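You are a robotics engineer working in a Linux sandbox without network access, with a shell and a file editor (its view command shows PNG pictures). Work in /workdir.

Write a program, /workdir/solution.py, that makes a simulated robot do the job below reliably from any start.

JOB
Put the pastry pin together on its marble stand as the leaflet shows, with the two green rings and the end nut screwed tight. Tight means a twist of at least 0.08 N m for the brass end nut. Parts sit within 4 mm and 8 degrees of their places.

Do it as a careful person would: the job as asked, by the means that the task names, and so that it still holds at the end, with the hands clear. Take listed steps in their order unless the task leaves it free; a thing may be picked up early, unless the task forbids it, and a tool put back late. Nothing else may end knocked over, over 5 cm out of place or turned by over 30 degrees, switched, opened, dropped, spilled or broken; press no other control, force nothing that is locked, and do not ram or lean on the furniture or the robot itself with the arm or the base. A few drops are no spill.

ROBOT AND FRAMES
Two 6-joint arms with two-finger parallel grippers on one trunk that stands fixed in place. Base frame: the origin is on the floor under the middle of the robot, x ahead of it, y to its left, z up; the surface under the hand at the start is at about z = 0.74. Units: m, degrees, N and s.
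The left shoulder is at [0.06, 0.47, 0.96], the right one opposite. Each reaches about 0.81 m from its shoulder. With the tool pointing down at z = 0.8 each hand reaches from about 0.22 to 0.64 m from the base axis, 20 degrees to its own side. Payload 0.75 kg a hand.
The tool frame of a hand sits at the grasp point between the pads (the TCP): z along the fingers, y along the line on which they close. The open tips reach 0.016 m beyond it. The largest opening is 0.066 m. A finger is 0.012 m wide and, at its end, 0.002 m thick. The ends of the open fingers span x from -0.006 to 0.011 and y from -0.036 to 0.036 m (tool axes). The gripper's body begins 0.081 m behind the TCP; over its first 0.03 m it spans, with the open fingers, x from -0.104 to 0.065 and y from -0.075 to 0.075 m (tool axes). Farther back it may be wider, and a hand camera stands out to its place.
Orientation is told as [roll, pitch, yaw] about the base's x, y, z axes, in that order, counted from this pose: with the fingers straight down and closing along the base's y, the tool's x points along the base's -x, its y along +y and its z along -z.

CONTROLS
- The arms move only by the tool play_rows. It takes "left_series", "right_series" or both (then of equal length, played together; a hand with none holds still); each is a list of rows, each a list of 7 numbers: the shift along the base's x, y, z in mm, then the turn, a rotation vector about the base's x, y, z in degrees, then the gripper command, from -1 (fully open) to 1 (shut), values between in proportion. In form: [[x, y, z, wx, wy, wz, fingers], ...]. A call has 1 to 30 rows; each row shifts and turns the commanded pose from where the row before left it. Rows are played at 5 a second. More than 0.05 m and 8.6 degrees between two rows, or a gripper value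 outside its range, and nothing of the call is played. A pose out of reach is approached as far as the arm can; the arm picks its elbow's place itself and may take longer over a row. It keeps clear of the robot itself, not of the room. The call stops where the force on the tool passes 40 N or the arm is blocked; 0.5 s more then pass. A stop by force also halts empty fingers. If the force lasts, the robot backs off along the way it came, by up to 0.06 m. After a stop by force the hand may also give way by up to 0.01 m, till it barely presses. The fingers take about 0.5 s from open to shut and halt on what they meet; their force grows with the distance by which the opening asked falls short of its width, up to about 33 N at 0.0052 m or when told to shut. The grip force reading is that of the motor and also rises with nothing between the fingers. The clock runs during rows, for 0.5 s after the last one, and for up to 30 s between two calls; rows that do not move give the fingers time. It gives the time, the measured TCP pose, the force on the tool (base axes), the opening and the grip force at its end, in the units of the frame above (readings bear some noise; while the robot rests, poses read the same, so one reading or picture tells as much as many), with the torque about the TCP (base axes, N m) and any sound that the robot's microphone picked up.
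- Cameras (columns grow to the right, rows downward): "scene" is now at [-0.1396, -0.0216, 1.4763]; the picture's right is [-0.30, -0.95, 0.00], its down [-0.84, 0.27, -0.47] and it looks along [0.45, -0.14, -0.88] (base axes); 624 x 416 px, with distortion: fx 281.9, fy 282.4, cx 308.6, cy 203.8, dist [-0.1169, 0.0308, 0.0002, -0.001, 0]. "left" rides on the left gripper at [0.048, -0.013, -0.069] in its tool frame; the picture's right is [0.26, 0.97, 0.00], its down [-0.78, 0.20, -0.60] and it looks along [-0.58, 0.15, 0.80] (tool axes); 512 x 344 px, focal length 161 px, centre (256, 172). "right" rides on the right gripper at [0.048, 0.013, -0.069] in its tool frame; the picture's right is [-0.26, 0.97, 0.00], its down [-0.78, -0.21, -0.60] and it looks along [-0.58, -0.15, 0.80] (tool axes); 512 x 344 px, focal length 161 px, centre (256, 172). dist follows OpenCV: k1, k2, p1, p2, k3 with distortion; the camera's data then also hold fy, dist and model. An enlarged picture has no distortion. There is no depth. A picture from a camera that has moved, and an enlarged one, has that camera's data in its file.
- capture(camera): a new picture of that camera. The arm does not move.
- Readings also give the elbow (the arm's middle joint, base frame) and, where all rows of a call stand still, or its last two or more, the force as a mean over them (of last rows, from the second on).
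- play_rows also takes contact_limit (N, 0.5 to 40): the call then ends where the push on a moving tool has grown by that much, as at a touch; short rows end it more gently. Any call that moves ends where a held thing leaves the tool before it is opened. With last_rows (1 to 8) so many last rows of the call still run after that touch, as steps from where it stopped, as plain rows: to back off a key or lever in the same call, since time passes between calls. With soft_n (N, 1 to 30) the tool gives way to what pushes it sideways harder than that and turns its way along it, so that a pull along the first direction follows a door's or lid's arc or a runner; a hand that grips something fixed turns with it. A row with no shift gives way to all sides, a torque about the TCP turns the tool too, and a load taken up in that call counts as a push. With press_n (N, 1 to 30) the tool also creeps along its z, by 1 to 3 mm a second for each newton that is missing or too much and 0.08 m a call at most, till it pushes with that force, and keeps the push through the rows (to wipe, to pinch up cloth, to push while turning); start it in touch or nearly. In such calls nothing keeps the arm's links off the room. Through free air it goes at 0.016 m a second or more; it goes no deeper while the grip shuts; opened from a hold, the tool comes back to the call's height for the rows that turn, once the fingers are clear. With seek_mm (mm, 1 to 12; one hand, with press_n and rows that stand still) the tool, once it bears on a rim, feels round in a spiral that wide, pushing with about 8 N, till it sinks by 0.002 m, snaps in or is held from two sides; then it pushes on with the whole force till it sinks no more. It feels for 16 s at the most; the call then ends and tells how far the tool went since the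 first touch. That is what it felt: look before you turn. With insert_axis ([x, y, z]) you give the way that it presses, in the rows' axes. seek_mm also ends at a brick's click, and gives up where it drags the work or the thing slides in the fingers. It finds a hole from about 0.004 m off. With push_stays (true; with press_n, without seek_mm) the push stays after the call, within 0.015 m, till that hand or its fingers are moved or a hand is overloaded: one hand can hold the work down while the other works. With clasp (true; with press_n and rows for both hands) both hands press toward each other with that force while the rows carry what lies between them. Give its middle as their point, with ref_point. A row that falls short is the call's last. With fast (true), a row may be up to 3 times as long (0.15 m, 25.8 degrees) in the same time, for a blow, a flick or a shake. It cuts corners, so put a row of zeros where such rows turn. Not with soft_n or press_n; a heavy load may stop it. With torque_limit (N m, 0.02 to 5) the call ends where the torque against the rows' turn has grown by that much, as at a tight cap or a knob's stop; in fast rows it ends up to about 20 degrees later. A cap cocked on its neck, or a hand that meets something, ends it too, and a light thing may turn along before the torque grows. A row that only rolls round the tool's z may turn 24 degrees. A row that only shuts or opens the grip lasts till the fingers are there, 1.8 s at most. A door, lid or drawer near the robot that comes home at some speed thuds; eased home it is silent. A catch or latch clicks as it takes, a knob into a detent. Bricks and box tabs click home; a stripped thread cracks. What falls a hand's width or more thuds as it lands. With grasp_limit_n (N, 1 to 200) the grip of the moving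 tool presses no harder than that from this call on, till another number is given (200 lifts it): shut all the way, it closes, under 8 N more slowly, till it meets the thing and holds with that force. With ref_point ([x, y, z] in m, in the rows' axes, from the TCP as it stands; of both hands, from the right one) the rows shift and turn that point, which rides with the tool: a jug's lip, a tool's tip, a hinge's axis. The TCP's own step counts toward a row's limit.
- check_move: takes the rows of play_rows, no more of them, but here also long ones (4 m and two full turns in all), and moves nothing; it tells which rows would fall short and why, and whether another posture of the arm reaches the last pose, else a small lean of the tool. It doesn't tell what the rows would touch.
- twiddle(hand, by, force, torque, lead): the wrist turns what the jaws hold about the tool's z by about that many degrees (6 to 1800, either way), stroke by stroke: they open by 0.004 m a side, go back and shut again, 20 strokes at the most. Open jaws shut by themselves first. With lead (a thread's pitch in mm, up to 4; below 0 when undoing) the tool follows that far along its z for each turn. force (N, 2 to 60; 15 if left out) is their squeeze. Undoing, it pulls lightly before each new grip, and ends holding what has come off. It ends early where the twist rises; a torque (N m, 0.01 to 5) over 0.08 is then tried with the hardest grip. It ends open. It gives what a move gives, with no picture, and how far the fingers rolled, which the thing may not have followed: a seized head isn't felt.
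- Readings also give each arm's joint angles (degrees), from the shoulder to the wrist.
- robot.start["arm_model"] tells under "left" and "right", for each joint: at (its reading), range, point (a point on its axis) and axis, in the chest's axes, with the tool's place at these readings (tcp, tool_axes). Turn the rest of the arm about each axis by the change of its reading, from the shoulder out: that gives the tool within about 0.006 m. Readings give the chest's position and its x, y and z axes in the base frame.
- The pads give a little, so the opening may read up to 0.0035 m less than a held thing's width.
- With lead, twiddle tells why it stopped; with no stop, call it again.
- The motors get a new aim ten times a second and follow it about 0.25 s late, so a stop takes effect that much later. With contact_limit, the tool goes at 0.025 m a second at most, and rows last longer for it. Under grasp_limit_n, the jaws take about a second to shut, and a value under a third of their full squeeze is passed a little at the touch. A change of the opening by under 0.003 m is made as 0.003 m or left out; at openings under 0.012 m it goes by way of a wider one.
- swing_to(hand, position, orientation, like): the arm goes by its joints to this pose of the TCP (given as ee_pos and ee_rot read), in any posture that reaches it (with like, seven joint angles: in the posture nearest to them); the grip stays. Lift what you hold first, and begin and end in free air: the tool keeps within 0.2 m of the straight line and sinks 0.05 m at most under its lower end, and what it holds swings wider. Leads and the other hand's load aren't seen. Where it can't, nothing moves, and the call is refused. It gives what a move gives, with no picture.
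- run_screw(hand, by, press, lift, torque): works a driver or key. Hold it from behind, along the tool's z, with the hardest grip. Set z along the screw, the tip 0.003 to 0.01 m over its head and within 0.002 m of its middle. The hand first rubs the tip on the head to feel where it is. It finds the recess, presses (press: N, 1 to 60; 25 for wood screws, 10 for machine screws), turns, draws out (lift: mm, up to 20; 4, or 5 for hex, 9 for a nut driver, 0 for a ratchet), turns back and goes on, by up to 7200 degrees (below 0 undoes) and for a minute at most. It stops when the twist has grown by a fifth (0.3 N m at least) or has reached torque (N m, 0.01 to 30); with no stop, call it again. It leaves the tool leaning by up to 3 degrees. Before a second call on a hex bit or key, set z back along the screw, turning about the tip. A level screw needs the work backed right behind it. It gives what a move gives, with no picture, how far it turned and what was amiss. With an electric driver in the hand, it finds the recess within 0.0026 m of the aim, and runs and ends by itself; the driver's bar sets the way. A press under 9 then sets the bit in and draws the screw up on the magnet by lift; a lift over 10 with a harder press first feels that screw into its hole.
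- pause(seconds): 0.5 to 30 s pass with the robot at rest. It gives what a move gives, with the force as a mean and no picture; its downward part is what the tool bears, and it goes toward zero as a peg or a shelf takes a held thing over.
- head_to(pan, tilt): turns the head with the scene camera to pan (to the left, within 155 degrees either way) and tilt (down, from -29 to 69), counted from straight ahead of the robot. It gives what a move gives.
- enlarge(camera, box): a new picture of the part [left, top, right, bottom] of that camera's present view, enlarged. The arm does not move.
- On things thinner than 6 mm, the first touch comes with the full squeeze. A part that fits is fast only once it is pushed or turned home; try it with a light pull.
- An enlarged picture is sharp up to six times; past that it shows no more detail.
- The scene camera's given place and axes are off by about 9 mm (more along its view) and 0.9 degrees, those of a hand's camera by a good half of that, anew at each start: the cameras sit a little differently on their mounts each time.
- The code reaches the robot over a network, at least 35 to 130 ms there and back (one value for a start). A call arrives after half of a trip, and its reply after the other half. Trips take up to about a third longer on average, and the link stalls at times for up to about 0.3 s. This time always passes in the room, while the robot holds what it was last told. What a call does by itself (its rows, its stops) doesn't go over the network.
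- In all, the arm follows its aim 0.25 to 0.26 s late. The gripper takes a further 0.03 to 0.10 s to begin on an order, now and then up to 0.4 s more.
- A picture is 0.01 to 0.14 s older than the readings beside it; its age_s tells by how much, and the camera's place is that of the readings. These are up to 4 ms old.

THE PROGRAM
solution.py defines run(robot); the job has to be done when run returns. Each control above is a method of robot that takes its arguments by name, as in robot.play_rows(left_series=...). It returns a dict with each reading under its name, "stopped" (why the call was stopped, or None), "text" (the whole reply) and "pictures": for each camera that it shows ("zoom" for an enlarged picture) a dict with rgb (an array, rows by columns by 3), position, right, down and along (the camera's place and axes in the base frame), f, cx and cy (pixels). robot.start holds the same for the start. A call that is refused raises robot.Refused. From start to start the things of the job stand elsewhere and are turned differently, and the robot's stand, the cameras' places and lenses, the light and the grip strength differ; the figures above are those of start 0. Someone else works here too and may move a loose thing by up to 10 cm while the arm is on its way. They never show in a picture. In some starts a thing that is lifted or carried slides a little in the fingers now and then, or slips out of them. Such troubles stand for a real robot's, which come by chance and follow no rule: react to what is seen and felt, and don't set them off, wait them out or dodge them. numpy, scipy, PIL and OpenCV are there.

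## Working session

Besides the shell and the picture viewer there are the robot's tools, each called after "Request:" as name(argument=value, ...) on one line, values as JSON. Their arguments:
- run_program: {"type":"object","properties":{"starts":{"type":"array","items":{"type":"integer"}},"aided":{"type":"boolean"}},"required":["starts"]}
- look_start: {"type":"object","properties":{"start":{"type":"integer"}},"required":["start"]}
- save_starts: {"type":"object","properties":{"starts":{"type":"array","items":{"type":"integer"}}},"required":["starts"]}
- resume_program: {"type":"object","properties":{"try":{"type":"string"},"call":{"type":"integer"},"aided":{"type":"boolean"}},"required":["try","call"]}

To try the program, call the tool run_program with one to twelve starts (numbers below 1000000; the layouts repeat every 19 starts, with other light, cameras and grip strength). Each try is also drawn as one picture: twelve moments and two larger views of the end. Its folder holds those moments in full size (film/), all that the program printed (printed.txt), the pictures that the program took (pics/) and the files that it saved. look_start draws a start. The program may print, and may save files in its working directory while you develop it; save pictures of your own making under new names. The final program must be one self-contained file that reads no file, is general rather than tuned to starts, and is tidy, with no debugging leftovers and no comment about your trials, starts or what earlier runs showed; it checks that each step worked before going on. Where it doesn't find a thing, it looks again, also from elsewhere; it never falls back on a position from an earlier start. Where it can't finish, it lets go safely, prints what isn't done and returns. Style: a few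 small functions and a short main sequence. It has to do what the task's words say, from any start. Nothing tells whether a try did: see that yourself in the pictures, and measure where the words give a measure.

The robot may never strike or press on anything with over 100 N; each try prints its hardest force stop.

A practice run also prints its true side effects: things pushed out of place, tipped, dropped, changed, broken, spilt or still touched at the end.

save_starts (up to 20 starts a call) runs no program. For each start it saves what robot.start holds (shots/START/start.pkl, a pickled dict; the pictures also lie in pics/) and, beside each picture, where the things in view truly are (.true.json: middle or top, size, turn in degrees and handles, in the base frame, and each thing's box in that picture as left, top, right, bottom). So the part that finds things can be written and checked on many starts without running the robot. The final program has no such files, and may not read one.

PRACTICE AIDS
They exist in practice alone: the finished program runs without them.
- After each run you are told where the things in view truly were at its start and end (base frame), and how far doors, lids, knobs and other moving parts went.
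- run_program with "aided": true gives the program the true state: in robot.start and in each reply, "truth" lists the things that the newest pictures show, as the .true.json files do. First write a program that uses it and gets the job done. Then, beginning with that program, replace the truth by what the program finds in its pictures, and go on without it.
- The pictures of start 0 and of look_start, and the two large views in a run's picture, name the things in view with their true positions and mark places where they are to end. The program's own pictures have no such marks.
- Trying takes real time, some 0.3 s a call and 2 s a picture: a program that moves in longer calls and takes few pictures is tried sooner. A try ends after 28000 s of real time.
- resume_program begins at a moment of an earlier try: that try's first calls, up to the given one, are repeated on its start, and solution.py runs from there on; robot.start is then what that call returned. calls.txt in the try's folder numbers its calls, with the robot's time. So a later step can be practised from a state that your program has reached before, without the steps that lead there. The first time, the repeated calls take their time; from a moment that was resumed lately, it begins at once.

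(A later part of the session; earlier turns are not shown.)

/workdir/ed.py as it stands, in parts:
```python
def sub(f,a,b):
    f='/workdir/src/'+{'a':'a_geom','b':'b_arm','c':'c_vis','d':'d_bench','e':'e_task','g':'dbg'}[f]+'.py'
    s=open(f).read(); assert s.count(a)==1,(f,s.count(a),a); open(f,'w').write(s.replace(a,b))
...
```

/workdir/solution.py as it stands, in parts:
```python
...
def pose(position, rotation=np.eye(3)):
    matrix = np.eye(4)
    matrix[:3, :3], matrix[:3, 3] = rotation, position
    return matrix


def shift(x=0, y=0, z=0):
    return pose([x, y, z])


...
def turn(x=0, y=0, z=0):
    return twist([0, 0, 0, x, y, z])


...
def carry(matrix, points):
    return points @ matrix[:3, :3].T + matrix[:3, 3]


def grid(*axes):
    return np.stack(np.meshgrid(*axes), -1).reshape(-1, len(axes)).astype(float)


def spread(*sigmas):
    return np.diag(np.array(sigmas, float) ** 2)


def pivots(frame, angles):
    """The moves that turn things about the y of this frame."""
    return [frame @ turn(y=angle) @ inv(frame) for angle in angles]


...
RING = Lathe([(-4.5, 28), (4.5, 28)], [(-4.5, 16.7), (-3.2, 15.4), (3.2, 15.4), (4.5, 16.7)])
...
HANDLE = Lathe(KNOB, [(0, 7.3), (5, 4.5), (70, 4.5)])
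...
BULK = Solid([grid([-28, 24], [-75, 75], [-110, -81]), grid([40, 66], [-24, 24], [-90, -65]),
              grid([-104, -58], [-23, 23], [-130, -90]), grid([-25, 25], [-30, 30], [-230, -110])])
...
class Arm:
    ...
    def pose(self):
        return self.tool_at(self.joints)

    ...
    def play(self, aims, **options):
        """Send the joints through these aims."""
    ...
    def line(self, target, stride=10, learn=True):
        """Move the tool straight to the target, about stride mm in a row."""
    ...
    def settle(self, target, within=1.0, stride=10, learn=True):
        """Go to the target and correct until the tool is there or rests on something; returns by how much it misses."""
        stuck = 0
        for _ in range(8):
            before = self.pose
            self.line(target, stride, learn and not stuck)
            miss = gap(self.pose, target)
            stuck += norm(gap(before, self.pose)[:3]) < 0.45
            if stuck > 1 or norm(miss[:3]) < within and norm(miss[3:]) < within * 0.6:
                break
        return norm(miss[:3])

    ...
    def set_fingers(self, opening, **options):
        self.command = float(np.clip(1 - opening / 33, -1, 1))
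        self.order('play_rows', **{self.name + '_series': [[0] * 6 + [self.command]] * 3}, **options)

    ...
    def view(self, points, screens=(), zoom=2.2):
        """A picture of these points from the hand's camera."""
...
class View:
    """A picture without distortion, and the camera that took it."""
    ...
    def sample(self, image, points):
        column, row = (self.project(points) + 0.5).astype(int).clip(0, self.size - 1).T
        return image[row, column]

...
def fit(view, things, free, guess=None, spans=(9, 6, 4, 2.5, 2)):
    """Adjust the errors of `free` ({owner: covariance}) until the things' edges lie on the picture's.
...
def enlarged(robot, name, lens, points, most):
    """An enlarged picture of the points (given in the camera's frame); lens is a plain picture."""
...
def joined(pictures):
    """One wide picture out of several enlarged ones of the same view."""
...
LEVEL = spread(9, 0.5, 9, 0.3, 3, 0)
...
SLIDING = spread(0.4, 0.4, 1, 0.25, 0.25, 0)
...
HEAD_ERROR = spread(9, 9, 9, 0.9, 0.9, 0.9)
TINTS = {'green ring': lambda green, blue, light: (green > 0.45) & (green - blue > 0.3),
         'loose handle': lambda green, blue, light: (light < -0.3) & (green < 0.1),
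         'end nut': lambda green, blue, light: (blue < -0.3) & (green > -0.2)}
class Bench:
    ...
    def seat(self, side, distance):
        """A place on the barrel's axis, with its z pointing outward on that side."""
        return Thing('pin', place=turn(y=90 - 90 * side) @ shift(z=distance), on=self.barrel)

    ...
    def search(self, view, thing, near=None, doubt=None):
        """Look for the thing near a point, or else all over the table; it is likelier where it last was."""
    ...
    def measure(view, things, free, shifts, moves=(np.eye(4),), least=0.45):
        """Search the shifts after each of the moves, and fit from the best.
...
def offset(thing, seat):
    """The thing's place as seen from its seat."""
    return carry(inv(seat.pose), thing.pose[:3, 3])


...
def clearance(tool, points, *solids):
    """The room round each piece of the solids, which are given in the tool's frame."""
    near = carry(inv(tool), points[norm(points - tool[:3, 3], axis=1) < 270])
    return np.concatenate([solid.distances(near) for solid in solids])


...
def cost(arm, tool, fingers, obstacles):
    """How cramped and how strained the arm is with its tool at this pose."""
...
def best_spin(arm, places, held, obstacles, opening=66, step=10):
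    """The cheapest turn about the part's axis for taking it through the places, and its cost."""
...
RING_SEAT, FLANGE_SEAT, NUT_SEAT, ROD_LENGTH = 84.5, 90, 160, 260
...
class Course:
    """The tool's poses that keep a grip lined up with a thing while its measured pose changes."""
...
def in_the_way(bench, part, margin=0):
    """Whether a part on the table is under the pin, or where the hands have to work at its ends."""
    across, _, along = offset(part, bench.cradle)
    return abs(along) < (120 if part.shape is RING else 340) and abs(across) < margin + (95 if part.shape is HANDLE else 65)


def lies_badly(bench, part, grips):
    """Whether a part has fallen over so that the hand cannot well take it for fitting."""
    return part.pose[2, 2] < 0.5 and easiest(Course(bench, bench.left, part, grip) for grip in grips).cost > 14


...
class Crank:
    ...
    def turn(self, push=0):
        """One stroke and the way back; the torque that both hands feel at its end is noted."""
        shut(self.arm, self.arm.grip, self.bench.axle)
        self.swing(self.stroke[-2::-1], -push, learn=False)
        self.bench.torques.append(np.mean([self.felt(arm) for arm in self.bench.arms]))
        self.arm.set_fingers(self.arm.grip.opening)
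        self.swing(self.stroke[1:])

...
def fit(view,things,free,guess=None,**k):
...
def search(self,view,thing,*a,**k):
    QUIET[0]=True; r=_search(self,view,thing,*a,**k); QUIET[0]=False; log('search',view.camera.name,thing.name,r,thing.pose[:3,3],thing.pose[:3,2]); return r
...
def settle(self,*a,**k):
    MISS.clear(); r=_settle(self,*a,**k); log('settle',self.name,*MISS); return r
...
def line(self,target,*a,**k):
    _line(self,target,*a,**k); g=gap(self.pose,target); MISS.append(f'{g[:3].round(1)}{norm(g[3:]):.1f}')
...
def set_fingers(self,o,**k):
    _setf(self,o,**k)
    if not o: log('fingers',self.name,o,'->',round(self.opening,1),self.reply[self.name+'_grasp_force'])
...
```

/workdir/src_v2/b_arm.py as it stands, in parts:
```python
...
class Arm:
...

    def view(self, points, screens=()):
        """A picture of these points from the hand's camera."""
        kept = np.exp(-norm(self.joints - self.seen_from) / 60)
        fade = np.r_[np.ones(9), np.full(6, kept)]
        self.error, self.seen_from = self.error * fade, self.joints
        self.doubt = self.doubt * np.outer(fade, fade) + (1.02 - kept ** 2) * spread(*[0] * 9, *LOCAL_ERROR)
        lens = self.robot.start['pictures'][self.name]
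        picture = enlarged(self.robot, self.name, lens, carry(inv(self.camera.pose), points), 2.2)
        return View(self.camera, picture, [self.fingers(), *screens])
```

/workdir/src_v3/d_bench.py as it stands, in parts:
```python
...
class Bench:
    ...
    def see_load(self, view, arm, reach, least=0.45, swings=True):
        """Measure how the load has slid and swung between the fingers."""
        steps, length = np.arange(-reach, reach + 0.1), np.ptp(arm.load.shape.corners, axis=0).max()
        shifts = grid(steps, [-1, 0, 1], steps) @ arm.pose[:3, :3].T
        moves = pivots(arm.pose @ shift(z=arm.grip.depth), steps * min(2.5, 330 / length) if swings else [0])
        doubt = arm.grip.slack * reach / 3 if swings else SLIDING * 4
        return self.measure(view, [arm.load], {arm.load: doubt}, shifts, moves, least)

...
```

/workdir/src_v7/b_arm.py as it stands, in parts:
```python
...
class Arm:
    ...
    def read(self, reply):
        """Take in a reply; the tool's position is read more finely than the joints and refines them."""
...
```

```bash
cd /workdir && cat src/c_vis.py
```

```text
# ---------------------------------------------------------------- seeing

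class Thing:
    """A shape that stands in the room or rides on another thing or on an arm.

    `doubt` tells in which ways its pose may vary as it rests; it is None while the thing has to be
    searched for. `rested` is where it was picked up.
    """

    def __init__(self, name, shape=None, place=np.eye(4), on=None):
        self.name, self.shape, self.local, self.on = name, shape, place, on
        self.error, self.doubt, self.rested = np.zeros(6), None, None

    @property
    def pose(self):
        return (self.on.pose @ self.local if self.on else self.local) @ twist(self.error)

    def put(self, place, on=None):
        self.local, self.on, self.error = inv(on.pose) @ place if on else place, on, np.zeros(6)


class View:
    """A picture without distortion, and the camera that took it."""

    def __init__(self, camera, picture, screens=()):
        self.camera, self.screens, self.rgb, self.focal = camera, list(screens), picture['rgb'], picture['f']
        self.centre = np.array([picture['cx'], picture['cy']]) - 0.5
        self.size = np.array(self.rgb.shape[1::-1])
        self.image = cv2.GaussianBlur(np.sqrt(self.rgb.astype(np.float32) + 4) * 16, (0, 0), 0.8)
        self.maps = None

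    def pixels(self, points):
        return points[..., :2] / np.maximum(points[..., 2:], 1) * self.focal + self.centre

    def project(self, points):
        return self.pixels(carry(inv(self.camera.pose), points))

    def sample(self, image, points):
        column, row = (self.project(points) + 0.5).astype(int).clip(0, self.size - 1).T
        return image[row, column]

    def outline(self, thing, others, border=-4):
        """The thing's edge points that nothing hides, in its own frame, and their normals in the picture."""
        eye, place = self.camera.pose[:3, 3], thing.pose
        points, directions = thing.shape.edges(carry(inv(place), eye))
        world = carry(place, points)
        pixels = self.project(world)
        along = unit(self.project(carry(place, points + directions * 0.1)) - pixels)
        seen = (pixels > -border).all(1) & (pixels < self.size + border).all(1)
        for other in {thing, *others, *self.screens}:
            back = inv(other.pose)
            seen[seen] = ~other.shape.hides(carry(back, eye), carry(back, world[seen]))
        return points[seen], along[seen, ::-1] * [-1, 1]

    def match(self, pixels, normals, span):
        """How far along each normal the nearest clear edge lies, and how clear it is."""
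        steps = np.arange(-span - 1, span + 1.5, 0.5)
        colours = 0
        for aside in (-1.5, 0, 1.5):
            spots = (pixels + aside * normals[:, ::-1] * [1, -1])[:, None] + steps[:, None] * normals[:, None]
            colours += cv2.remap(self.image, np.float32(spots), None, cv2.INTER_LINEAR, None, cv2.BORDER_REPLICATE)
        slope = norm(colours[:, 4:] - colours[:, :-4], axis=2) / 6
        before, here, after, steps = slope[:, :-2], slope[:, 1:-1], slope[:, 2:], steps[3:-3]
        merit = (here >= after) * (here > before) * np.sqrt(here) * np.exp(-2 * (steps / span) ** 2)
        best = np.arange(len(pixels)), merit.argmax(1)
        a, b, c = before[best], here[best], after[best]
        return steps[best[1]] + 0.25 * ((a - c) / (a - 2 * b + c - 1e-6)).clip(-1, 1), (merit[best] > 0) * b * b / (b * b + 9)

    def scores(self, things, shifts):
        """How well the picture's edges suit the things at each of many shifts."""
        if self.maps is None:
            across, down = [cv2.Sobel(self.image, cv2.CV_32F, *d, scale=1 / 8) for d in ((1, 0), (0, 1))]
            self.maps = []
            for c, s in np.float32([(np.cos(a), np.sin(a)) for a in np.arange(12) * np.pi / 12]):
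                edge = (norm(across * c + down * s, axis=2) - 1.5 * norm(down * c - across * s, axis=2)).clip(0)
                edge = cv2.GaussianBlur(cv2.dilate(edge / (edge + 4), np.ones((5, 5))), (0, 0), 1.7)
                self.maps.append(np.pad(edge, 1, constant_values=0.2))
        back = inv(self.camera.pose)
        shifts = np.float32(shifts @ back[:3, :3].T).T
        marks = []
        for thing in things:
            points, normals = self.outline(thing, things, border=200)
            marks += zip(carry(back @ thing.pose, points), np.arctan2(normals[:, 1], normals[:, 0]))
        marks, total = marks[::len(marks) // 130 + 1], np.zeros(shifts.shape[1])
        for point, angle in marks:
            moved = shifts + np.float32(point)[:, None]
            spots = moved[:2] * (self.focal / moved[2].clip(1)) + np.float32(self.centre[:, None] + 1.5)
            column, row = spots.astype(int).clip(0, self.size[:, None] + 1)
            total += self.maps[round(angle * 12 / np.pi) % 12][row, column]
        return total / max(len(marks), 1)


def fit(view, things, free, guess=None, spans=(9, 6, 4, 2.5, 2)):
    """Adjust the errors of `free` ({owner: covariance}) until the things' edges lie on the picture's.

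    `guess` moves all the things roughly to where they are seen. Returns the share of their
    edges that is found in the picture, and the covariance that is left.
    """
    start = np.concatenate([owner.error for owner in free])
    values, vectors = np.linalg.eigh(block_diag(*free.values()))
    basis = vectors[:, values > 1e-9] * np.sqrt(values[values > 1e-9])
    ends = np.cumsum([len(owner.error) for owner in free])

    def pixels(x, outlines, move=np.eye(4)):
        for owner, error in zip(free, np.split(start + basis @ x, ends)):
            owner.error = error
        return view.project(np.vstack([carry(move @ t.pose, o[0]) for t, o in zip(things, outlines)]))

    x = np.zeros(basis.shape[1])
    for k, span in enumerate(spans if guess is None else (50, *spans)):
        outlines = [view.outline(thing, things) for thing in things]
        now, normals = pixels(x, outlines), np.vstack([o[1] for o in outlines])
        if len(now) < 15:
            return 0, None
        if k == 0 and guess is not None:
            miss, weight = ((pixels(x, outlines, guess) - now) * normals).sum(1), np.ones(len(now))
        else:
            miss, weight = view.match(now, normals, span)
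        slope = np.array([((pixels(x + d, outlines) - now) * normals).sum(1) for d in np.eye(len(x)) * 1e-3]).T * 1e3
        step = 0 * x
        for softness in (2, 4, 4, 4):
            weighted = slope.T * weight / (1 + ((miss - slope @ step) * softness / span) ** 2) / 4
            information = weighted @ slope + np.eye(len(x))
            step = np.linalg.solve(information, weighted @ miss - x)
        x = x + step
        pixels(x, outlines)
    return (weight * (abs(miss) < 1.1)).sum() / max(len(miss), 30), basis @ inv(information) @ basis.T


def enlarged(robot, name, lens, points, most):
    """An enlarged picture of the points (given in the camera's frame); lens is a plain picture."""
    size = np.array(lens['rgb'].shape[1::-1])
    flat = points[:, :2] / points[:, 2:].clip(10)
    flat = flat * (1 + lens.get('dist', [0])[0] * (flat ** 2).sum(1, keepdims=True).clip(0, 1))
    spots = (flat * lens['f'] + [lens['cx'], lens['cy']]).clip(0, size)
    half = size / 2 * np.clip(max(np.ptp(spots, axis=0) / size), 1 / most, 1)
    middle = ((spots.max(0) + spots.min(0)) / 2).clip(half, size - half)
    box = [int(edge) for edge in np.r_[middle - half, middle + half]]
    return robot.enlarge(camera=name, box=box)['pictures']['zoom']


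def joined(pictures):
    """One wide picture out of several enlarged ones of the same view."""
    focal = pictures[0]['f']
    corners = np.vstack([(np.array([(0, 0), p['rgb'].shape[1::-1]]) - [p['cx'], p['cy']]) * focal / p['f'] for p in pictures])
    centre, size = -corners.min(0), np.ptp(corners, axis=0).astype(int)
    rgb = np.zeros((size[1], size[0], 3), np.uint8)
    for border in (cv2.BORDER_REPLICATE, cv2.BORDER_TRANSPARENT):
        for p in pictures:
            scale = focal / p['f']
            warp = np.c_[np.eye(2) * scale, centre - 0.5 - scale * (np.array([p['cx'], p['cy']]) - 0.5)]
            cv2.warpAffine(p['rgb'], warp, tuple(size.tolist()), rgb, borderMode=border)
    return {'rgb': rgb, 'f': focal, 'cx': centre[0], 'cy': centre[1]}
```

```bash
cd /workdir && cat src/d_bench.py
```

```text
# ---------------------------------------------------------------- what stands where

AXIS_HEIGHT = 49.9
MIDDLE, SURVEYED = [450, 0, 0], grid(np.arange(-210, 211, 3), np.arange(-450, 451, 3), [0])
LEVEL = spread(9, 0.5, 9, 0.3, 3, 0)
UPRIGHT = spread(9, 9, 0.3, 0.3, 0.3, 0)
FALLEN = spread(9, 3, 9, 3, 5, 0)
ASKEW = spread(6, 6, 5, 7, 7, 0)
SLIDING = spread(0.4, 0.4, 1, 0.25, 0.25, 0)
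NUDGED = spread(1, 0, 1, 0, 0.5, 0)
HEAD_ERROR = spread(9, 9, 9, 0.9, 0.9, 0.9)
TINTS = {'green ring': lambda green, blue, light: (green > 0.45) & (green - blue > 0.3),
         'loose handle': lambda green, blue, light: (light < -0.3) & (green < 0.1),
         'end nut': lambda green, blue, light: (blue < -0.3) & (green > -0.2)}


class Bench:
    """The arms and all that is known about the table; it reaches at least to `corner`, at the near right."""

    def __init__(self, robot):
        self.robot, self.arms = robot, []
        self.left, self.right = Arm(robot, 'left', self.arms), Arm(robot, 'right', self.arms)
        self.neck = Thing('neck')
        self.head, self.lens = Thing('scene', on=self.neck), None
        self.stand, self.leaflet = Thing('stand', STAND), Thing('leaflet', LEAFLET)
        self.cradle = Thing('stand', place=shift(y=AXIS_HEIGHT), on=self.stand)
        self.barrel, self.axle = Thing('barrel', BARREL), Thing('axle', AXLE)
        self.handle, self.nut = Thing('loose handle', HANDLE), Thing('end nut', NUT)
        self.rings = [Thing('green ring', RING), Thing('green ring', RING)]
        self.parts = [self.barrel, self.axle, self.handle, self.nut, *self.rings]
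        self.things, self.clutter, self.corner = [], np.zeros((0, 3)), np.array([450, 0])
        self.torques, self.twist = [], 0

    def mounted(self):
        return [part for part in self.parts if part.on in (self.stand, self.barrel)]

    def seat(self, side, distance):
        """A place on the barrel's axis, with its z pointing outward on that side."""
        return Thing('pin', place=turn(y=90 - 90 * side) @ shift(z=distance), on=self.barrel)

    def obstacles(self, *but):
        """Points on the known things, and on the clutter."""
        known = [carry(thing.pose, thing.shape.cloud) for thing in self.things if thing not in but]
        return np.vstack([np.zeros((0, 3)), *known]), self.clutter

    def turn_head(self, tilt):
        self.robot.head_to(pan=0, tilt=tilt)
        self.lens = picture = self.robot.capture(camera='scene')['pictures']['scene']
        axes = Rotation.from_matrix(np.c_[picture['right'], picture['down'], picture['along']])
        self.neck.put(pose(np.array(picture['position']) * 1000, axes.as_matrix()))

    def scene_view(self, *regions):
        """A picture from the head that takes in all these sets of points."""
        back = inv(self.head.pose)
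        return View(self.head, joined([enlarged(self.robot, 'scene', self.lens, carry(back, points), 6) for points in regions]))

    def table_view(self):
        return self.scene_view(*[grid([260, 640], span, [TABLE, TABLE + 60]) for span in ([-440, 20], [-20, 440])])

    def survey(self):
        """Find the large things from the head; they also set the camera's pose right."""
        view, self.things = self.table_view(), []
        found = self.search(view, self.stand, doubt=spread(9, 14, 9, 0, 3, 0))
        level = shift(z=TABLE - self.stand.pose[2, 3])
        self.stand.put(level @ self.stand.pose)
        self.head.put((level if found else np.eye(4)) @ self.head.pose, self.neck)
        if not (found and self.search(view, self.barrel) and self.search(view, self.axle)):
            self.things = []
            raise Trouble('the stand, the barrel or the axle is not found')
        fit(view, self.things, {self.head: HEAD_ERROR, self.stand: spread(9, 0, 9, 0, 3, 0), self.barrel: LEVEL, self.axle: LEVEL})
        self.search(view, self.leaflet, self.stand.pose[:3, 3] + [110, 0, 0])

    def refresh(self):
        """See whether all is still where it was; look for what is not, with the hands' cameras too."""
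        view, steps = self.table_view(), np.arange(-6, 6.1, 1.5)
        for thing in sorted([self.stand, *self.parts], key=lambda thing: thing.doubt is not None):
            if thing.on is None:
                view.screens, doubt = self.things, NUDGED * 9 if thing is self.stand else thing.doubt
                if doubt is None or not self.measure(view, [thing], {thing: doubt}, grid(steps, steps, [0]), least=0.6):
                    self.find(view, thing)
        if self.mounted():
            seen = self.inspect()
            for part in self.mounted():
                if part not in seen or part in self.rings and share(view, part, tinted(view, part)) < 0.3:
                    self.find(view, part)
        self.map_clutter(view)
        self.corner = np.min([self.corner] + [part.pose[:2, 3] for part in self.parts], axis=0)

    def find(self, view, thing):
        table = SURVEYED[::50] + MIDDLE + [0, 0, TABLE]
        if not (self.search(view, thing) or any(self.search(arm.view(table), thing) for arm in self.arms if arm.calibrated)):
            raise Trouble(f'the {thing.name} is not found')

    def resting_poses(self, thing, close):
        """The ways in which the thing may rest, the usual one first, with how each may vary.

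        Which way up the nut stands shows only from close by.
        """
        across, around = range(63, 118, 3), range(0, 360, 4)
        if thing in (self.stand, self.leaflet):
            return [([lying(0, h) for h in across], LEVEL)]
        if thing is self.barrel:
            return [([lying(41, h) for h in across], LEVEL),
                    ([lying(26, h) for h in around[:45]], FALLEN),
                    ([lying(54, h) @ turn(x=lean) for h in across for lean in (-10, 0, 10)], ASKEW)]
        if thing is self.axle:
            return [([lying(26, h - 180) @ shift(z=95) for h in across], LEVEL),
                    ([lying(15, h) @ turn(x=-3.3) @ shift(z=95) for h in around], FALLEN)]
        (bottom, radius), top = thing.shape.outer[0], thing.shape.outer[-1, 0]
        ways = [([shift(z=TABLE - bottom)], UPRIGHT)]
        if thing in self.rings:
            outward = 90 - 60 * np.sign(offset(thing, self.cradle)[2])
            return ways + [([lying(12, h) @ turn(x=-lean) for h in around[::10] for lean in (55, 70, 82)], ASKEW),
                           ([lying(radius, outward + h) for h in around[:45:3]], FALLEN)]
        if thing is self.handle or close:
            ways.append(([shift(z=TABLE + top) @ turn(x=180)], UPRIGHT))
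        return ways + [([toppled(thing, h) for h in around[::3]], FALLEN)]

    def search(self, view, thing, near=None, doubt=None):
        """Look for the thing near a point, or else all over the table; it is likelier where it last was."""
        centre, region = (MIDDLE, SURVEYED) if near is None else ([*near[:2], 0], SURVEYED / 3)
        others = [other for other in self.things if other not in (thing, self.leaflet)]
        tint, before, tried = tinted(view, thing, centre, region), (thing.pose, thing.on), [(0.45, None, None)]
        for other in {*self.mounted()} - {thing} if thing.name in TINTS else ():
            tint[silhouette(view, other) > 0] = 0
        nearby, steps = cv2.dilate(cv2.blur(tint, (15, 15)), np.ones((31, 31))).clip(0, 0.35), np.arange(-6, 6.1, 1.5)
        for rank, (places, usual) in enumerate(self.resting_poses(thing, near is not None)):
            places, scores, view.screens = pose(centre) @ places, [], []
            for place in places:
                thing.put(place)
                spots = carry(place, thing.shape.corners.mean(0)) + region
                scores.append(view.scores([thing], region) * view.sample(nearby, spots))
            scores, view.screens = np.array(scores), others
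            for _ in range(6):
                k, spot = np.unravel_index(scores.argmax(), scores.shape)
                scores[:, norm(region - region[spot], axis=1) < 15] = 0
                thing.put(pose(region[spot]) @ places[k])
                if not any(overlap(thing, other) for other in others):
                    quality = self.measure(view, [thing], {thing: usual if doubt is None else doubt}, grid(steps, steps, [0]))
                    quality *= min(1, share(view, thing, tint) / 0.45)
                    strayed = min(norm((thing.pose - before[0])[:2, 3]), 200) * (thing in self.things)
                    tried.append((quality - 0.05 * (rank > 0) - strayed / 1500, thing.pose, usual))
            merit, place, usual = max(tried, key=lambda entry: entry[0])
            if merit > 0.72:
                break
        if place is None:
            thing.put(*before)
            return False
        thing.put(place)
        thing.doubt = usual
        self.things += [thing] * (thing not in self.things)
        return True

    def map_clutter(self, view):
        """Take every sharp edge that no known thing explains for something low that stands there."""
        slope = norm(np.dstack([cv2.Sobel(view.image, cv2.CV_32F, *d, scale=1 / 8) for d in ((1, 0), (0, 1))]), axis=2)
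        for thing in self.things:
            slope[cv2.dilate(silhouette(view, thing), np.ones((11, 11))) > 0] = 0
        spots = grid(np.arange(240, 660, 7), np.arange(-480, 481, 7), [TABLE])
        spots = spots[view.sample(cv2.dilate(slope, np.ones((7, 7))), spots) > 9]
        self.clutter = np.vstack([spots + [0, 0, height] for height in (12, 29)])

    def inspect(self, *held):
        """Measure from the head how far the parts on the pin, and these held ones, lie along it; returns those seen."""
        parts = self.mounted()
        view = self.scene_view(np.vstack([carry(t.pose, t.shape.corners * 1.1) for t in (self.stand, *parts, *held)]))
        view.screens, steps = self.things + self.left.hand() + self.right.hand(), np.arange(-12, 12.1, 0.75)
        view.camera = Thing('scene', place=self.head.pose)
        if not self.measure(view, [self.stand], {view.camera: HEAD_ERROR / 4}, grid(steps, steps, [0])):
            raise Trouble('the head does not see the stand')

        def seen(part, reach):
            along = np.arange(-reach, reach + 0.1, 0.75)[:, None] * self.stand.pose[:3, 2]
            return self.measure(view, [part] + [ring for ring in self.rings if ring.on is part], {part: SLIDING * reach}, along)

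        return [part for part in (*parts, *held) if seen(part, 12) or part is self.barrel and seen(part, 45)]

    def look(self, arm, things, free, reach=5, focus=None, turns=(0,)):
        """Measure things with the hand's camera; this corrects both their poses and the arm's."""
        if focus is None:
            focus = np.vstack([carry(thing.pose, thing.shape.corners) for thing in things])
        view = arm.view((focus[:, None] + grid(*[[-reach - 8, reach + 8]] * 2, [0])).reshape(-1, 3), self.things)
        if arm.load:
            self.see_load(view, arm)
        steps = np.arange(-reach, reach + 0.1, 1 + reach / 40)
        shifts = grid(steps, steps, np.linspace(-1, 1, 5) * min(reach, 5 + reach / 5))
        return self.measure(view, things, {arm: arm.doubt, **free}, shifts, pivots(pose(things[0].pose[:3, 3]) @ turn(x=90), turns))

    def see_load(self, view, arm):
        """Measure how the load has slid and swung between the fingers; of the axle only the near end shows."""
        shown = Thing('axle', AXLE_END, on=self.axle) if arm.load is self.axle else arm.load
        swing = min(2.5, 330 / np.ptp(shown.shape.corners, axis=0).max())
        for reach, least in ((3, 0.6), (10, 0.45)):
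            steps = np.arange(-reach, reach + 0.1)
            shifts, moves = grid(steps, [-1, 0, 1], steps) @ arm.pose[:3, :3].T, pivots(arm.pose @ shift(z=arm.grip.depth), steps * swing)
            if self.measure(view, [shown], {arm.load: arm.grip.slack * reach / 3}, shifts, moves, least):
                return
        raise Trouble(f'the {arm.load.name} is not seen in the hand')

    @staticmethod
    def measure(view, things, free, shifts, moves=(np.eye(4),), least=0.45):
        """Search the shifts after each of the moves, and fit from the best.

        Returns the fit's quality; a poor fit is undone and gives 0.
        """
        before, eye, found = {owner: owner.error for owner in free}, view.camera, []
        for move in moves:
            view.camera = Thing('trial', place=inv(move) @ eye.pose)
            scores = view.scores(things, shifts @ move[:3, :3])
            found.append((scores.max(), pose(shifts[scores.argmax()]) @ move))
        view.camera = eye
        quality, doubt = fit(view, things, free, max(found, key=lambda entry: entry[0])[1])
        for owner in free:
            if quality < least:
                owner.error = before[owner]
            elif isinstance(owner, Arm):
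                owner.doubt = doubt[:15, :15]
            else:
                owner.put(owner.pose, owner.on)
        return quality * (quality >= least)


def offset(thing, seat):
    """The thing's place as seen from its seat."""
    return carry(inv(seat.pose), thing.pose[:3, 3])


def toppled(part, heading):
    """The pose of the nut or the loose handle as it lies on its side."""
    return lying(part.shape.outer[0, 1], heading) @ turn(x=5.5 * (part.shape is HANDLE))


def overlap(thing, other):
    if other.shape is STAND:
        return STAND.distances(carry(inv(other.pose) @ thing.pose, thing.shape.cloud)).min() < -4
    return norm(offset(thing, other)) < (45 if thing.shape is other.shape else 25)


def silhouette(view, thing):
    mask = np.zeros(view.rgb.shape[:2], np.uint8)
    corners = view.project(carry(thing.pose, thing.shape.corners)).clip(0, view.size - 1).astype(np.int32)
    return cv2.fillConvexPoly(mask, cv2.convexHull(corners), 1)


def tinted(view, thing, centre=MIDDLE, region=SURVEYED):
    """Which pixels have the thing's colour, judged against that of the table in this region."""
    if thing.name not in TINTS:
        return np.ones(view.rgb.shape[:2], np.float32)
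    red, green, blue = np.log(cv2.GaussianBlur(view.rgb, (0, 0), 1) + 6.0).transpose(2, 0, 1)
    table = region[::50] * 0.65 + centre + [20, 40, TABLE]
    return np.float32(TINTS[thing.name](*[c - np.median(view.sample(c, table)) for c in (green - red, blue - green, green)]))


def share(view, thing, mask):
    """How much of the thing's silhouette lies in the mask."""
    return mask[silhouette(view, thing) > 0].mean()


# ---------------------------------------------------------------- planning

ROOM = np.array([8, 8, 20, 20, 20, 20])
EASY_RANGE = [-170, -99, 45, -140, 28, -145], [170, 59, 173, 140, 113, 145]


def hold(station, tilt, pinch=(2, 0, 12)):
    """A part's pose in the tool that pinches its axis at `station`, leaning from it by `tilt`."""
    return pose(pinch) @ turn(x=180) @ turn(y=tilt) @ shift(z=-station)


def clearance(tool, points, *solids):
    """The room round each piece of the solids, which are given in the tool's frame."""
    near = carry(inv(tool), points[norm(points - tool[:3, 3], axis=1) < 270])
    return np.concatenate([solid.distances(near) for solid in solids])


def heights(tool, solid):
    """How high each piece of the solid is above the table or the robot's own deck."""
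    pieces = [carry(tool, piece).T for piece in solid.pieces]
    return np.array([(z - np.where(x < DECK_FRONT, DECK_TOP, TABLE)).min() for x, _, z in pieces])


def cost(arm, tool, fingers, obstacles):
    """How cramped and how strained the arm is with its tool at this pose."""
    q = arm.solve(tool)
    if q is None or heights(tool, BULK).min() < 8:
        return np.inf
    known, clutter = [clearance(tool, points, fingers, BULK) for points in obstacles]
    known[2:] = np.minimum(known[2:], heights(tool, BULK))
    crowding = [((ROOM - room).clip(0) ** 2).sum() / 10 + 30 * (room < 1).sum() for room in (known, clutter)]
    strain = (q - q.clip(*EASY_RANGE)) * [1, 3, 1, 1, 2, 1]
    return crowding[0] + crowding[1] / 4 + (strain ** 2).sum() / 25 + norm(q - arm.home) / 100


def best_spin(arm, places, held, obstacles, opening=66, step=10):
    """The cheapest turn about the part's axis for taking it through the places, and its cost."""
    fingers, costs = finger_shape(opening), []
    for spin in range(0, 360, step):
        tools = [place @ turn(z=spin) @ inv(held) for place in places]
        reached = all(arm.solve(tool) is not None and arm.solve(lifted(tool, 50)) is not None for tool in tools)
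        costs.append((max(cost(arm, tool, fingers, obstacles) for tool in tools) if reached else np.inf, spin))
    return min(costs)


def lifted(tool, rise):
    """The tool's pose moved upward, square to the line on which the fingers close."""
    return pose(unit([0, 0, 1] - tool[2, 1] * tool[:3, 1]) * rise) @ tool


def travel(bench, arm, target):
    """Swing the arm to the target on the lowest way that keeps clear of things."""
    goal, points = arm.solve(target), np.vstack(bench.obstacles(arm.load))
    if goal is None:
        raise Trouble(f'the {arm.name} arm cannot reach its goal')
    solids = [finger_shape(arm.opening), BULK] + ([arm.burden()] if arm.load else [])

    def room(q):
        tool = arm.tool_at(q)
        return min(clearance(tool, points, *solids).min(), *[heights(tool, solid).min() for solid in solids])

    def raised(tool, rise):
        inward = unit(([380, 280 * arm.side, 0] - tool[:3, 3]) * [1, 1, 0])
        return arm.solve(pose(inward * rise / 3 + [0, 0, rise]) @ tool)

    enough, ways = min(30, room(arm.joints) - 3, room(goal) - 3), []
    for rises in sorted(grid(*[[0, 40, 90, 160]] * 2), key=sum):
        stops = [raised(tool, rise) for tool, rise in zip((arm.pose, target), rises) if rise]
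        if all(stop is not None for stop in stops):
            path = arm.sweep(stops + [goal])
            ways.append((min(map(room, path)), path))
            if ways[-1][0] >= enough:
                break
    arm.follow(max(ways, key=lambda way: way[0])[1])


def go_home(bench, arm):
    if norm(arm.joints - arm.home) > 5:
        travel(bench, arm, arm.tool_at(arm.home))
        arm.swing_home()


# ---------------------------------------------------------------- calibration

def calibrate_camera(arm):
    """Find how the hand's camera sits on its mount from where it sees the fingers."""
    for opening in (66, 40, 55):
        arm.set_fingers(opening)
        view = View(arm.camera, arm.robot.capture(camera=arm.name)['pictures'][arm.name])
        arm.camera.local = twist(CAMERA_MOUNT[arm.name])
        for reach, tilt in ((16, 0), (12, 0), (8, 0), (2, 0.5)):
            free, shifts = {arm.camera: spread(7, 7, 7, *[tilt] * 3)}, grid(*[np.linspace(-reach, reach, 21)] * 3)
            quality = Bench.measure(view, [arm.fingers()], free, shifts, least=0.1)
        if quality > 0.7:
            return
    raise Trouble(f'the {arm.name} camera does not show the fingers')


def viewpoints(bench, arm):
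    """Poses of the tool, well clear of things, from which its camera sees the stand."""
    centre, obstacles, fingers = shift(*bench.stand.pose[:2, 3], TABLE + 25), bench.obstacles(), finger_shape(66)
    tools = []
    for distance in (115, 160, 210):
        for tilt, spin in grid([-45, -25, 20, 35, 50], range(0, 360, 15)):
            tool = centre @ turn(z=spin) @ inv(hold(0, tilt, (10, 0, distance)))
            if cost(arm, tool, fingers, obstacles) < 12 and clearance(tool, np.vstack(obstacles), fingers, BULK).min() > 38:
                tools.append(tool)
        if len(tools) > 14:
            break
    return tools


def calibrate_joints(bench, arm):
    """Look at the stand and the barrel from postures that differ as much as they can."""
    arm.error, arm.doubt = np.zeros(15), ARM_ERROR
    marks, tools = {thing: thing.pose for thing in (bench.stand, bench.barrel)}, viewpoints(bench, arm)
    visited, seen = [arm.home], 0
    while seen < 4:
        tools = [tool for tool in tools if arm.solve(tool) is not None]
        if not tools or len(visited) > seen + 2:
            raise Trouble(f'the {arm.name} hand does not see the stand and the barrel')
        apart = [min(norm((arm.solve(tool) - q) * [3, 2, 2, 1, 1, 0.7]) for q in visited) for tool in tools]
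        travel(bench, arm, tools.pop(np.argmax(apart) if seen else np.argmin(apart)))
        visited.append(arm.joints)
        reach, turns = (28, (-3, 0, 3)) if seen else (50, (-7, -3.5, 0, 3.5, 7))
        seen += bench.look(arm, list(marks), {bench.barrel: spread(1.5, 1.5, 1.5, 0.3, 0.5, 0)}, reach, turns=turns) > 0
    go_home(bench, arm)
    bench.refresh()
    if any(norm(gap(before, thing.pose)[:3]) > 7 for thing, before in marks.items()):
        raise Trouble('the stand or the barrel was moved meanwhile')
    arm.calibrated = True
```

```bash
cd /workdir && cat > mkfinal.sh <<'E'
#!/bin/bash
cd /workdir/src
cat a_geom.py b_arm.py c_vis.py d_bench.py e_task.py > ../solution.py
E
chmod +x mkfinal.sh && ./mkfinal.sh && cat > unused.py <<'E'
import ast,re,collections,builtins
src=open('solution.py').read(); t=ast.parse(src)
loads=collections.Counter(); attrs=collections.Counter()
for n in ast.walk(t):
    if isinstance(n,ast.Name) and isinstance(n.ctx,ast.Load): loads[n.id]+=1
    if isinstance(n,ast.Attribute) and isinstance(n.ctx,ast.Load): attrs[n.attr]+=1
defs=set()
for n in t.body:
    if isinstance(n,(ast.FunctionDef,ast.ClassDef)): names=[n.name]
    elif isinstance(n,ast.Assign): names=[x.id for tg in n.targets for x in ast.walk(tg) if isinstance(x,ast.Name)]
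    elif isinstance(n,(ast.Import,ast.ImportFrom)): names=[a.asname or a.name for a in n.names]
    else: names=[]
    for k in names:
        defs.add(k)
        if not loads[k]: print('unused global',k)
    if isinstance(n,ast.ClassDef):
        for m in n.body:
            if isinstance(m,ast.FunctionDef) and not attrs[m.name] and not m.name.startswith('__'): print('unused method',n.name,m.name)
for n in ast.walk(t):
    if isinstance(n,ast.Attribute) and isinstance(n.ctx,ast.Store) and not attrs[n.attr]: print('unused attr',n.attr)
for f in ast.walk(t):
    if isinstance(f,ast.FunctionDef):
        L={x.id for x in ast.walk(f) if isinstance(x,ast.Name) and isinstance(x.ctx,ast.Load)}
        S={x.id for x in ast.walk(f) if isinstance(x,ast.Name) and isinstance(x.ctx,ast.Store)}
        A={a.arg for g in ast.walk(f) if isinstance(g,(ast.FunctionDef,ast.Lambda)) for a in g.args.args+([g.args.vararg] if g.args.vararg else [])+([g.args.kwarg] if g.args.kwarg else [])}
        for k in (S|A)-L-{'_','self'}: print('unused local',f.name,k)
print(len(src.splitlines()),'lines; longest',max(map(len,src.splitlines())), 'over120',sum(len(l)>120 for l in src.splitlines()))
E
python3 unused.py; grep -n "options\|step=\|zoom\|learn=\|margin\|least" solution.py | cut -c1-170; awk 'length>120{print NR": "length}' solution.py | tr '\n' ' '
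```

```text
unused local edges eye
1523 lines; longest 138 over120 16
291:    def play(self, aims, **options):
300:            reply = self.order('play_rows', **{self.name + '_series': rows}, **options)
306:    def follow(self, path, learn=True):
333:    def line(self, target, stride=10, learn=True):
343:    def settle(self, target, within=1.0, stride=10, learn=True):
359:            self.line(pose(way + unit(way) * extra) @ start, stride, learn=False)
387:    def set_fingers(self, opening, **options):
389:        self.order('play_rows', **{self.name + '_series': [[0] * 6 + [self.command]] * 3}, **options)
404:    def view(self, points, screens=(), zoom=2.2):
411:        picture = enlarged(self.robot, self.name, lens, carry(inv(self.camera.pose), points), zoom)
553:    return robot.enlarge(camera=name, box=box)['pictures']['zoom']
587:    """The arms and all that is known about the table; it reaches at least to `corner`, at the near right."""
648:                if doubt is None or not self.measure(view, [thing], {thing: doubt}, grid(steps, steps, [0]), least=0.6):
762:        for reach, least in ((3, 0.6), (10, 0.45)):
765:            if self.measure(view, [shown], {arm.load: arm.grip.slack * reach / 3}, shifts, moves, least):
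770:    def measure(view, things, free, shifts, moves=(np.eye(4),), least=0.45):
783:            if quality < least:
789:        return quality * (quality >= least)
863:def best_spin(arm, places, held, obstacles, opening=66, step=10):
920:            quality = Bench.measure(view, [arm.fingers()], free, shifts, least=0.1)
1094:    arm.line(pose(seat.pose[:3, 2] * (out - offset(part, seat)[2])) @ arm.pose, stride, learn=False)
1113:        arm.line(course.at(end), stride=2.5, learn=False)
1116:        arm.line(course.at(start), stride=4, learn=False)
1129:        arm.line(target, stride=6, learn=False)
1142:def in_the_way(bench, part, margin=0):
1145:    return abs(along) < (120 if part.shape is RING else 340) and abs(across) < margin + (95 if part.shape is HANDLE else 65)
1168:    arm.line(course.at(rise=-1.5), stride=2, learn=False)
1222:    arm.line(course.at(rise=-1), learn=False)
1249:    arm.line(shift(z=-7) @ course.at(), stride=2, learn=False)
1284:        arm.line(aside @ course.at(ROD_LENGTH - 15), stride=3, learn=False)
1288:        arm.line(course.at(ROD_LENGTH + 10), stride=5, learn=False)
1308:        arm.line(course.at(out), stride=6, learn=False)
1384:    def swing(self, helds, out=0, learn=True):
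1393:        self.swing(self.stroke[-2::-1], -push, learn=False)
481: 126 559: 126 624: 128 639: 131 660: 125 708: 126 743: 128 756: 132 764: 138 820: 125 933: 124 1064: 123 1145: 124 1180: 126 1237: 123 1461: 121 
```

```bash
cd /workdir && grep -n "settle(" solution.py | grep learn; grep -n "set_fingers(.*,\|\.play(.*,.*=\|\.view(.*zoom\|best_spin(" solution.py; awk 'length>120{print NR": "$0}' solution.py; cat ed.py; grep -n "set_fingers\|def play\|_play\|\.view\|best_spin\|settle" src/dbg.py
```

```text
343:    def settle(self, target, within=1.0, stride=10, learn=True):
387:    def set_fingers(self, opening, **options):
863:def best_spin(arm, places, held, obstacles, opening=66, step=10):
994:        self.cost, self.spin = best_spin(arm, places, grip.pose, obstacles, grip.opening)
481:         return steps[best[1]] + 0.25 * ((a - c) / (a - 2 * b + c - 1e-6)).clip(-1, 1), (merit[best] > 0) * b * b / (b * b + 9)
559:     corners = np.vstack([(np.array([(0, 0), p['rgb'].shape[1::-1]]) - [p['cx'], p['cy']]) * focal / p['f'] for p in pictures])
624:         return View(self.head, joined([enlarged(self.robot, 'scene', self.lens, carry(back, points), 6) for points in regions]))
639:         fit(view, self.things, {self.head: HEAD_ERROR, self.stand: spread(9, 0, 9, 0, 3, 0), self.barrel: LEVEL, self.axle: LEVEL})
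660:         if not (self.search(view, thing) or any(self.search(arm.view(table), thing) for arm in self.arms if arm.calibrated)):
708:                     quality = self.measure(view, [thing], {thing: usual if doubt is None else doubt}, grid(steps, steps, [0]))
743:             return self.measure(view, [part] + [ring for ring in self.rings if ring.on is part], {part: SLIDING * reach}, along)
756:         return self.measure(view, things, {arm: arm.doubt, **free}, shifts, pivots(pose(things[0].pose[:3, 3]) @ turn(x=90), turns))
764:             shifts, moves = grid(steps, [-1, 0, 1], steps) @ arm.pose[:3, :3].T, pivots(arm.pose @ shift(z=arm.grip.depth), steps * swing)
820:     return np.float32(TINTS[thing.name](*[c - np.median(view.sample(c, table)) for c in (green - red, blue - green, green)]))
933:             if cost(arm, tool, fingers, obstacles) < 12 and clearance(tool, np.vstack(obstacles), fingers, BULK).min() > 38:
1064:     ways = [(Course(bench, arm, part, grip), Course(bench, arm, seat, grip, outs, part)) for arm in arms for grip in grips]
1145:     return abs(along) < (120 if part.shape is RING else 340) and abs(across) < margin + (95 if part.shape is HANDLE else 65)
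1180:         ways.append((sum(cost(arm, tool, fingers, obstacles) for arm, tool in zip((giver, taker), tools)), tools[0], quarter))
1237:     return any(ring.on is bench.barrel and norm(offset(ring, bench.seat(arm.side, RING_SEAT))) < 8 for ring in bench.rings)
1461:         if part not in mounted and (before not in mounted and in_the_way(bench, part) or lies_badly(bench, part, grips)):
def sub(f,a,b):
    f='/workdir/src/'+{'a':'a_geom','b':'b_arm','c':'c_vis','d':'d_bench','e':'e_task','g':'dbg'}[f]+'.py'
    s=open(f).read(); assert s.count(a)==1,(f,s.count(a),a); open(f,'w').write(s.replace(a,b))
def func(f,name,new):
    """replace a top-level def/class or method by name"""
    import re
    f='/workdir/src/'+{'a':'a_geom','b':'b_arm','c':'c_vis','d':'d_bench','e':'e_task','g':'dbg'}[f]+'.py'
    L=open(f).read().split('\n'); hits=[i for i,l in enumerate(L) if re.match(r'\s{0,4}(def|class) '+name+r'\b',l)]; assert len(hits)==1,(name,hits)
    i=hits[0]; ind=len(L[i])-len(L[i].lstrip()); j=i+1
    while j<len(L) and (not L[j].strip() or len(L[j])-len(L[j].lstrip())>ind): j+=1
    while not L[j-1].strip(): j-=1
    new=new.strip('\n').split('\n') if new else []
    if not new:
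        while j<len(L) and not L[j].strip(): j+=1
    open(f,'w').write('\n'.join(L[:i]+new+L[j:]))
19:_settle=Arm.settle
20:def settle(self,*a,**k):
21:    MISS.clear(); r=_settle(self,*a,**k); log('settle',self.name,*MISS); return r
26:Arm.settle=settle
27:_setf=Arm.set_fingers
28:def set_fingers(self,o,**k):
31:Arm.set_fingers=set_fingers
```

```bash
cd /workdir && cat > e_tmp.py <<'E'
from ed import *
sub('b',"def play(self, aims, **options):","def play(self, aims):")
sub('b',"**{self.name + '_series': rows}, **options)","**{self.name + '_series': rows})")
sub('b',"def set_fingers(self, opening, **options):","def set_fingers(self, opening):")
sub('b',"[self.command]] * 3}, **options)","[self.command]] * 3})")
sub('b',"def settle(self, target, within=1.0, stride=10, learn=True):","def settle(self, target, within=1.0, stride=10):")
sub('b',"self.line(target, stride, learn and not stuck)","self.line(target, stride, learn=not stuck)")
sub('b',"def view(self, points, screens=(), zoom=2.2):","def view(self, points, screens=()):")
sub('b',"carry(inv(self.camera.pose), points), zoom)","carry(inv(self.camera.pose), points), 2.2)")
sub('d',"def best_spin(arm, places, held, obstacles, opening=66, step=10):","def best_spin(arm, places, held, obstacles, opening):")
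sub('d',"for spin in range(0, 360, step):","for spin in range(0, 360, 10):")
sub('c',"""        return steps[best[1]] + 0.25 * ((a - c) / (a - 2 * b + c - 1e-6)).clip(-1, 1), (merit[best] > 0) * b * b / (b * b + 9)
""","""        distance = steps[best[1]] + 0.25 * ((a - c) / (a - 2 * b + c - 1e-6)).clip(-1, 1)
        return distance, (merit[best] > 0) * b * b / (b * b + 9)
""")
sub('c',"""    corners = np.vstack([(np.array([(0, 0), p['rgb'].shape[1::-1]]) - [p['cx'], p['cy']]) * focal / p['f'] for p in pictures])
""","""    corners = np.vstack([(np.array([(0, 0), p['rgb'].shape[1::-1]]) - [p['cx'], p['cy']]) * focal / p['f']
                         for p in pictures])
""")
sub('d',"""        return View(self.head, joined([enlarged(self.robot, 'scene', self.lens, carry(back, points), 6) for points in regions]))
""","""        pictures = [enlarged(self.robot, 'scene', self.lens, carry(back, points), 6) for points in regions]
        return View(self.head, joined(pictures))
""")
sub('d',"""        fit(view, self.things, {self.head: HEAD_ERROR, self.stand: spread(9, 0, 9, 0, 3, 0), self.barrel: LEVEL, self.axle: LEVEL})
""","""        free = {self.head: HEAD_ERROR, self.stand: spread(9, 0, 9, 0, 3, 0), self.barrel: LEVEL, self.axle: LEVEL}
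        fit(view, self.things, free)
""")
sub('d',"""        if not (self.search(view, thing) or any(self.search(arm.view(table), thing) for arm in self.arms if arm.calibrated)):
""","""        from_hands = (self.search(arm.view(table), thing) for arm in self.arms if arm.calibrated)
        if not (self.search(view, thing) or any(from_hands)):
""")
sub('d',"""                    quality = self.measure(view, [thing], {thing: usual if doubt is None else doubt}, grid(steps, steps, [0]))
""","""                    free = {thing: usual if doubt is None else doubt}
                    quality = self.measure(view, [thing], free, grid(steps, steps, [0]))
""")
sub('d',"""            return self.measure(view, [part] + [ring for ring in self.rings if ring.on is part], {part: SLIDING * reach}, along)
""","""            riders = [ring for ring in self.rings if ring.on is part]
            return self.measure(view, [part, *riders], {part: SLIDING * reach}, along)
""")
sub('d',"""        return self.measure(view, things, {arm: arm.doubt, **free}, shifts, pivots(pose(things[0].pose[:3, 3]) @ turn(x=90), turns))
""","""        moves = pivots(pose(things[0].pose[:3, 3]) @ turn(x=90), turns)
        return self.measure(view, things, {arm: arm.doubt, **free}, shifts, moves)
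""")
sub('d',"""            shifts, moves = grid(steps, [-1, 0, 1], steps) @ arm.pose[:3, :3].T, pivots(arm.pose @ shift(z=arm.grip.depth), steps * swing)
""","""            shifts = grid(steps, [-1, 0, 1], steps) @ arm.pose[:3, :3].T
            moves = pivots(arm.pose @ shift(z=arm.grip.depth), steps * swing)
""")
sub('d',"""    return np.float32(TINTS[thing.name](*[c - np.median(view.sample(c, table)) for c in (green - red, blue - green, green)]))
""","""    contrasts = [c - np.median(view.sample(c, table)) for c in (green - red, blue - green, green)]
    return np.float32(TINTS[thing.name](*contrasts))
""")
sub('d',"""    tools = []
    for distance in (115, 160, 210):""","""    tools, points = [], np.vstack(obstacles)
    for distance in (115, 160, 210):""")
sub('d',"clearance(tool, np.vstack(obstacles), fingers, BULK).min() > 38","clearance(tool, points, fingers, BULK).min() > 38")
sub('e',"""    ways = [(Course(bench, arm, part, grip), Course(bench, arm, seat, grip, outs, part)) for arm in arms for grip in grips]
""","""    ways = [(Course(bench, arm, part, grip), Course(bench, arm, seat, grip, outs, part))
            for arm in arms for grip in grips]
""")
sub('e',"""    return abs(along) < (120 if part.shape is RING else 340) and abs(across) < margin + (95 if part.shape is HANDLE else 65)
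""","""    length, width = 120 if part.shape is RING else 340, 95 if part.shape is HANDLE else 65
    return abs(along) < length and abs(across) < width + margin
""")
sub('e',"""        ways.append((sum(cost(arm, tool, fingers, obstacles) for arm, tool in zip((giver, taker), tools)), tools[0], quarter))
""","""        costs = [cost(arm, tool, fingers, obstacles) for arm, tool in zip((giver, taker), tools)]
        ways.append((sum(costs), tools[0], quarter))
""")
sub('e',"""    return any(ring.on is bench.barrel and norm(offset(ring, bench.seat(arm.side, RING_SEAT))) < 8 for ring in bench.rings)
""","""    seat = bench.seat(arm.side, RING_SEAT)
    return any(ring.on is bench.barrel and norm(offset(ring, seat)) < 8 for ring in bench.rings)
""")
sub('e',"""        if part not in mounted and (before not in mounted and in_the_way(bench, part) or lies_badly(bench, part, grips)):
""","""        hinders = before not in mounted and in_the_way(bench, part)
        if part not in mounted and (hinders or lies_badly(bench, part, grips)):
""")
sub('b','''"""Go to the target and correct until the tool is there or rests on something; returns by how much it misses."""''','''"""Go to the target and correct until the tool is there or rests on something; returns the miss."""''')
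E
python3 e_tmp.py && ./mkfinal.sh && python3 unused.py; awk 'length>120{print NR": "$0}' solution.py; grep -n "open(\|import os\|truth\|log(" solution.py
```

```text
unused local edges eye
1538 lines; longest 120 over120 0
827:    red, green, blue = np.log(cv2.GaussianBlur(view.rgb, (0, 0), 1) + 6.0).transpose(2, 0, 1)
```

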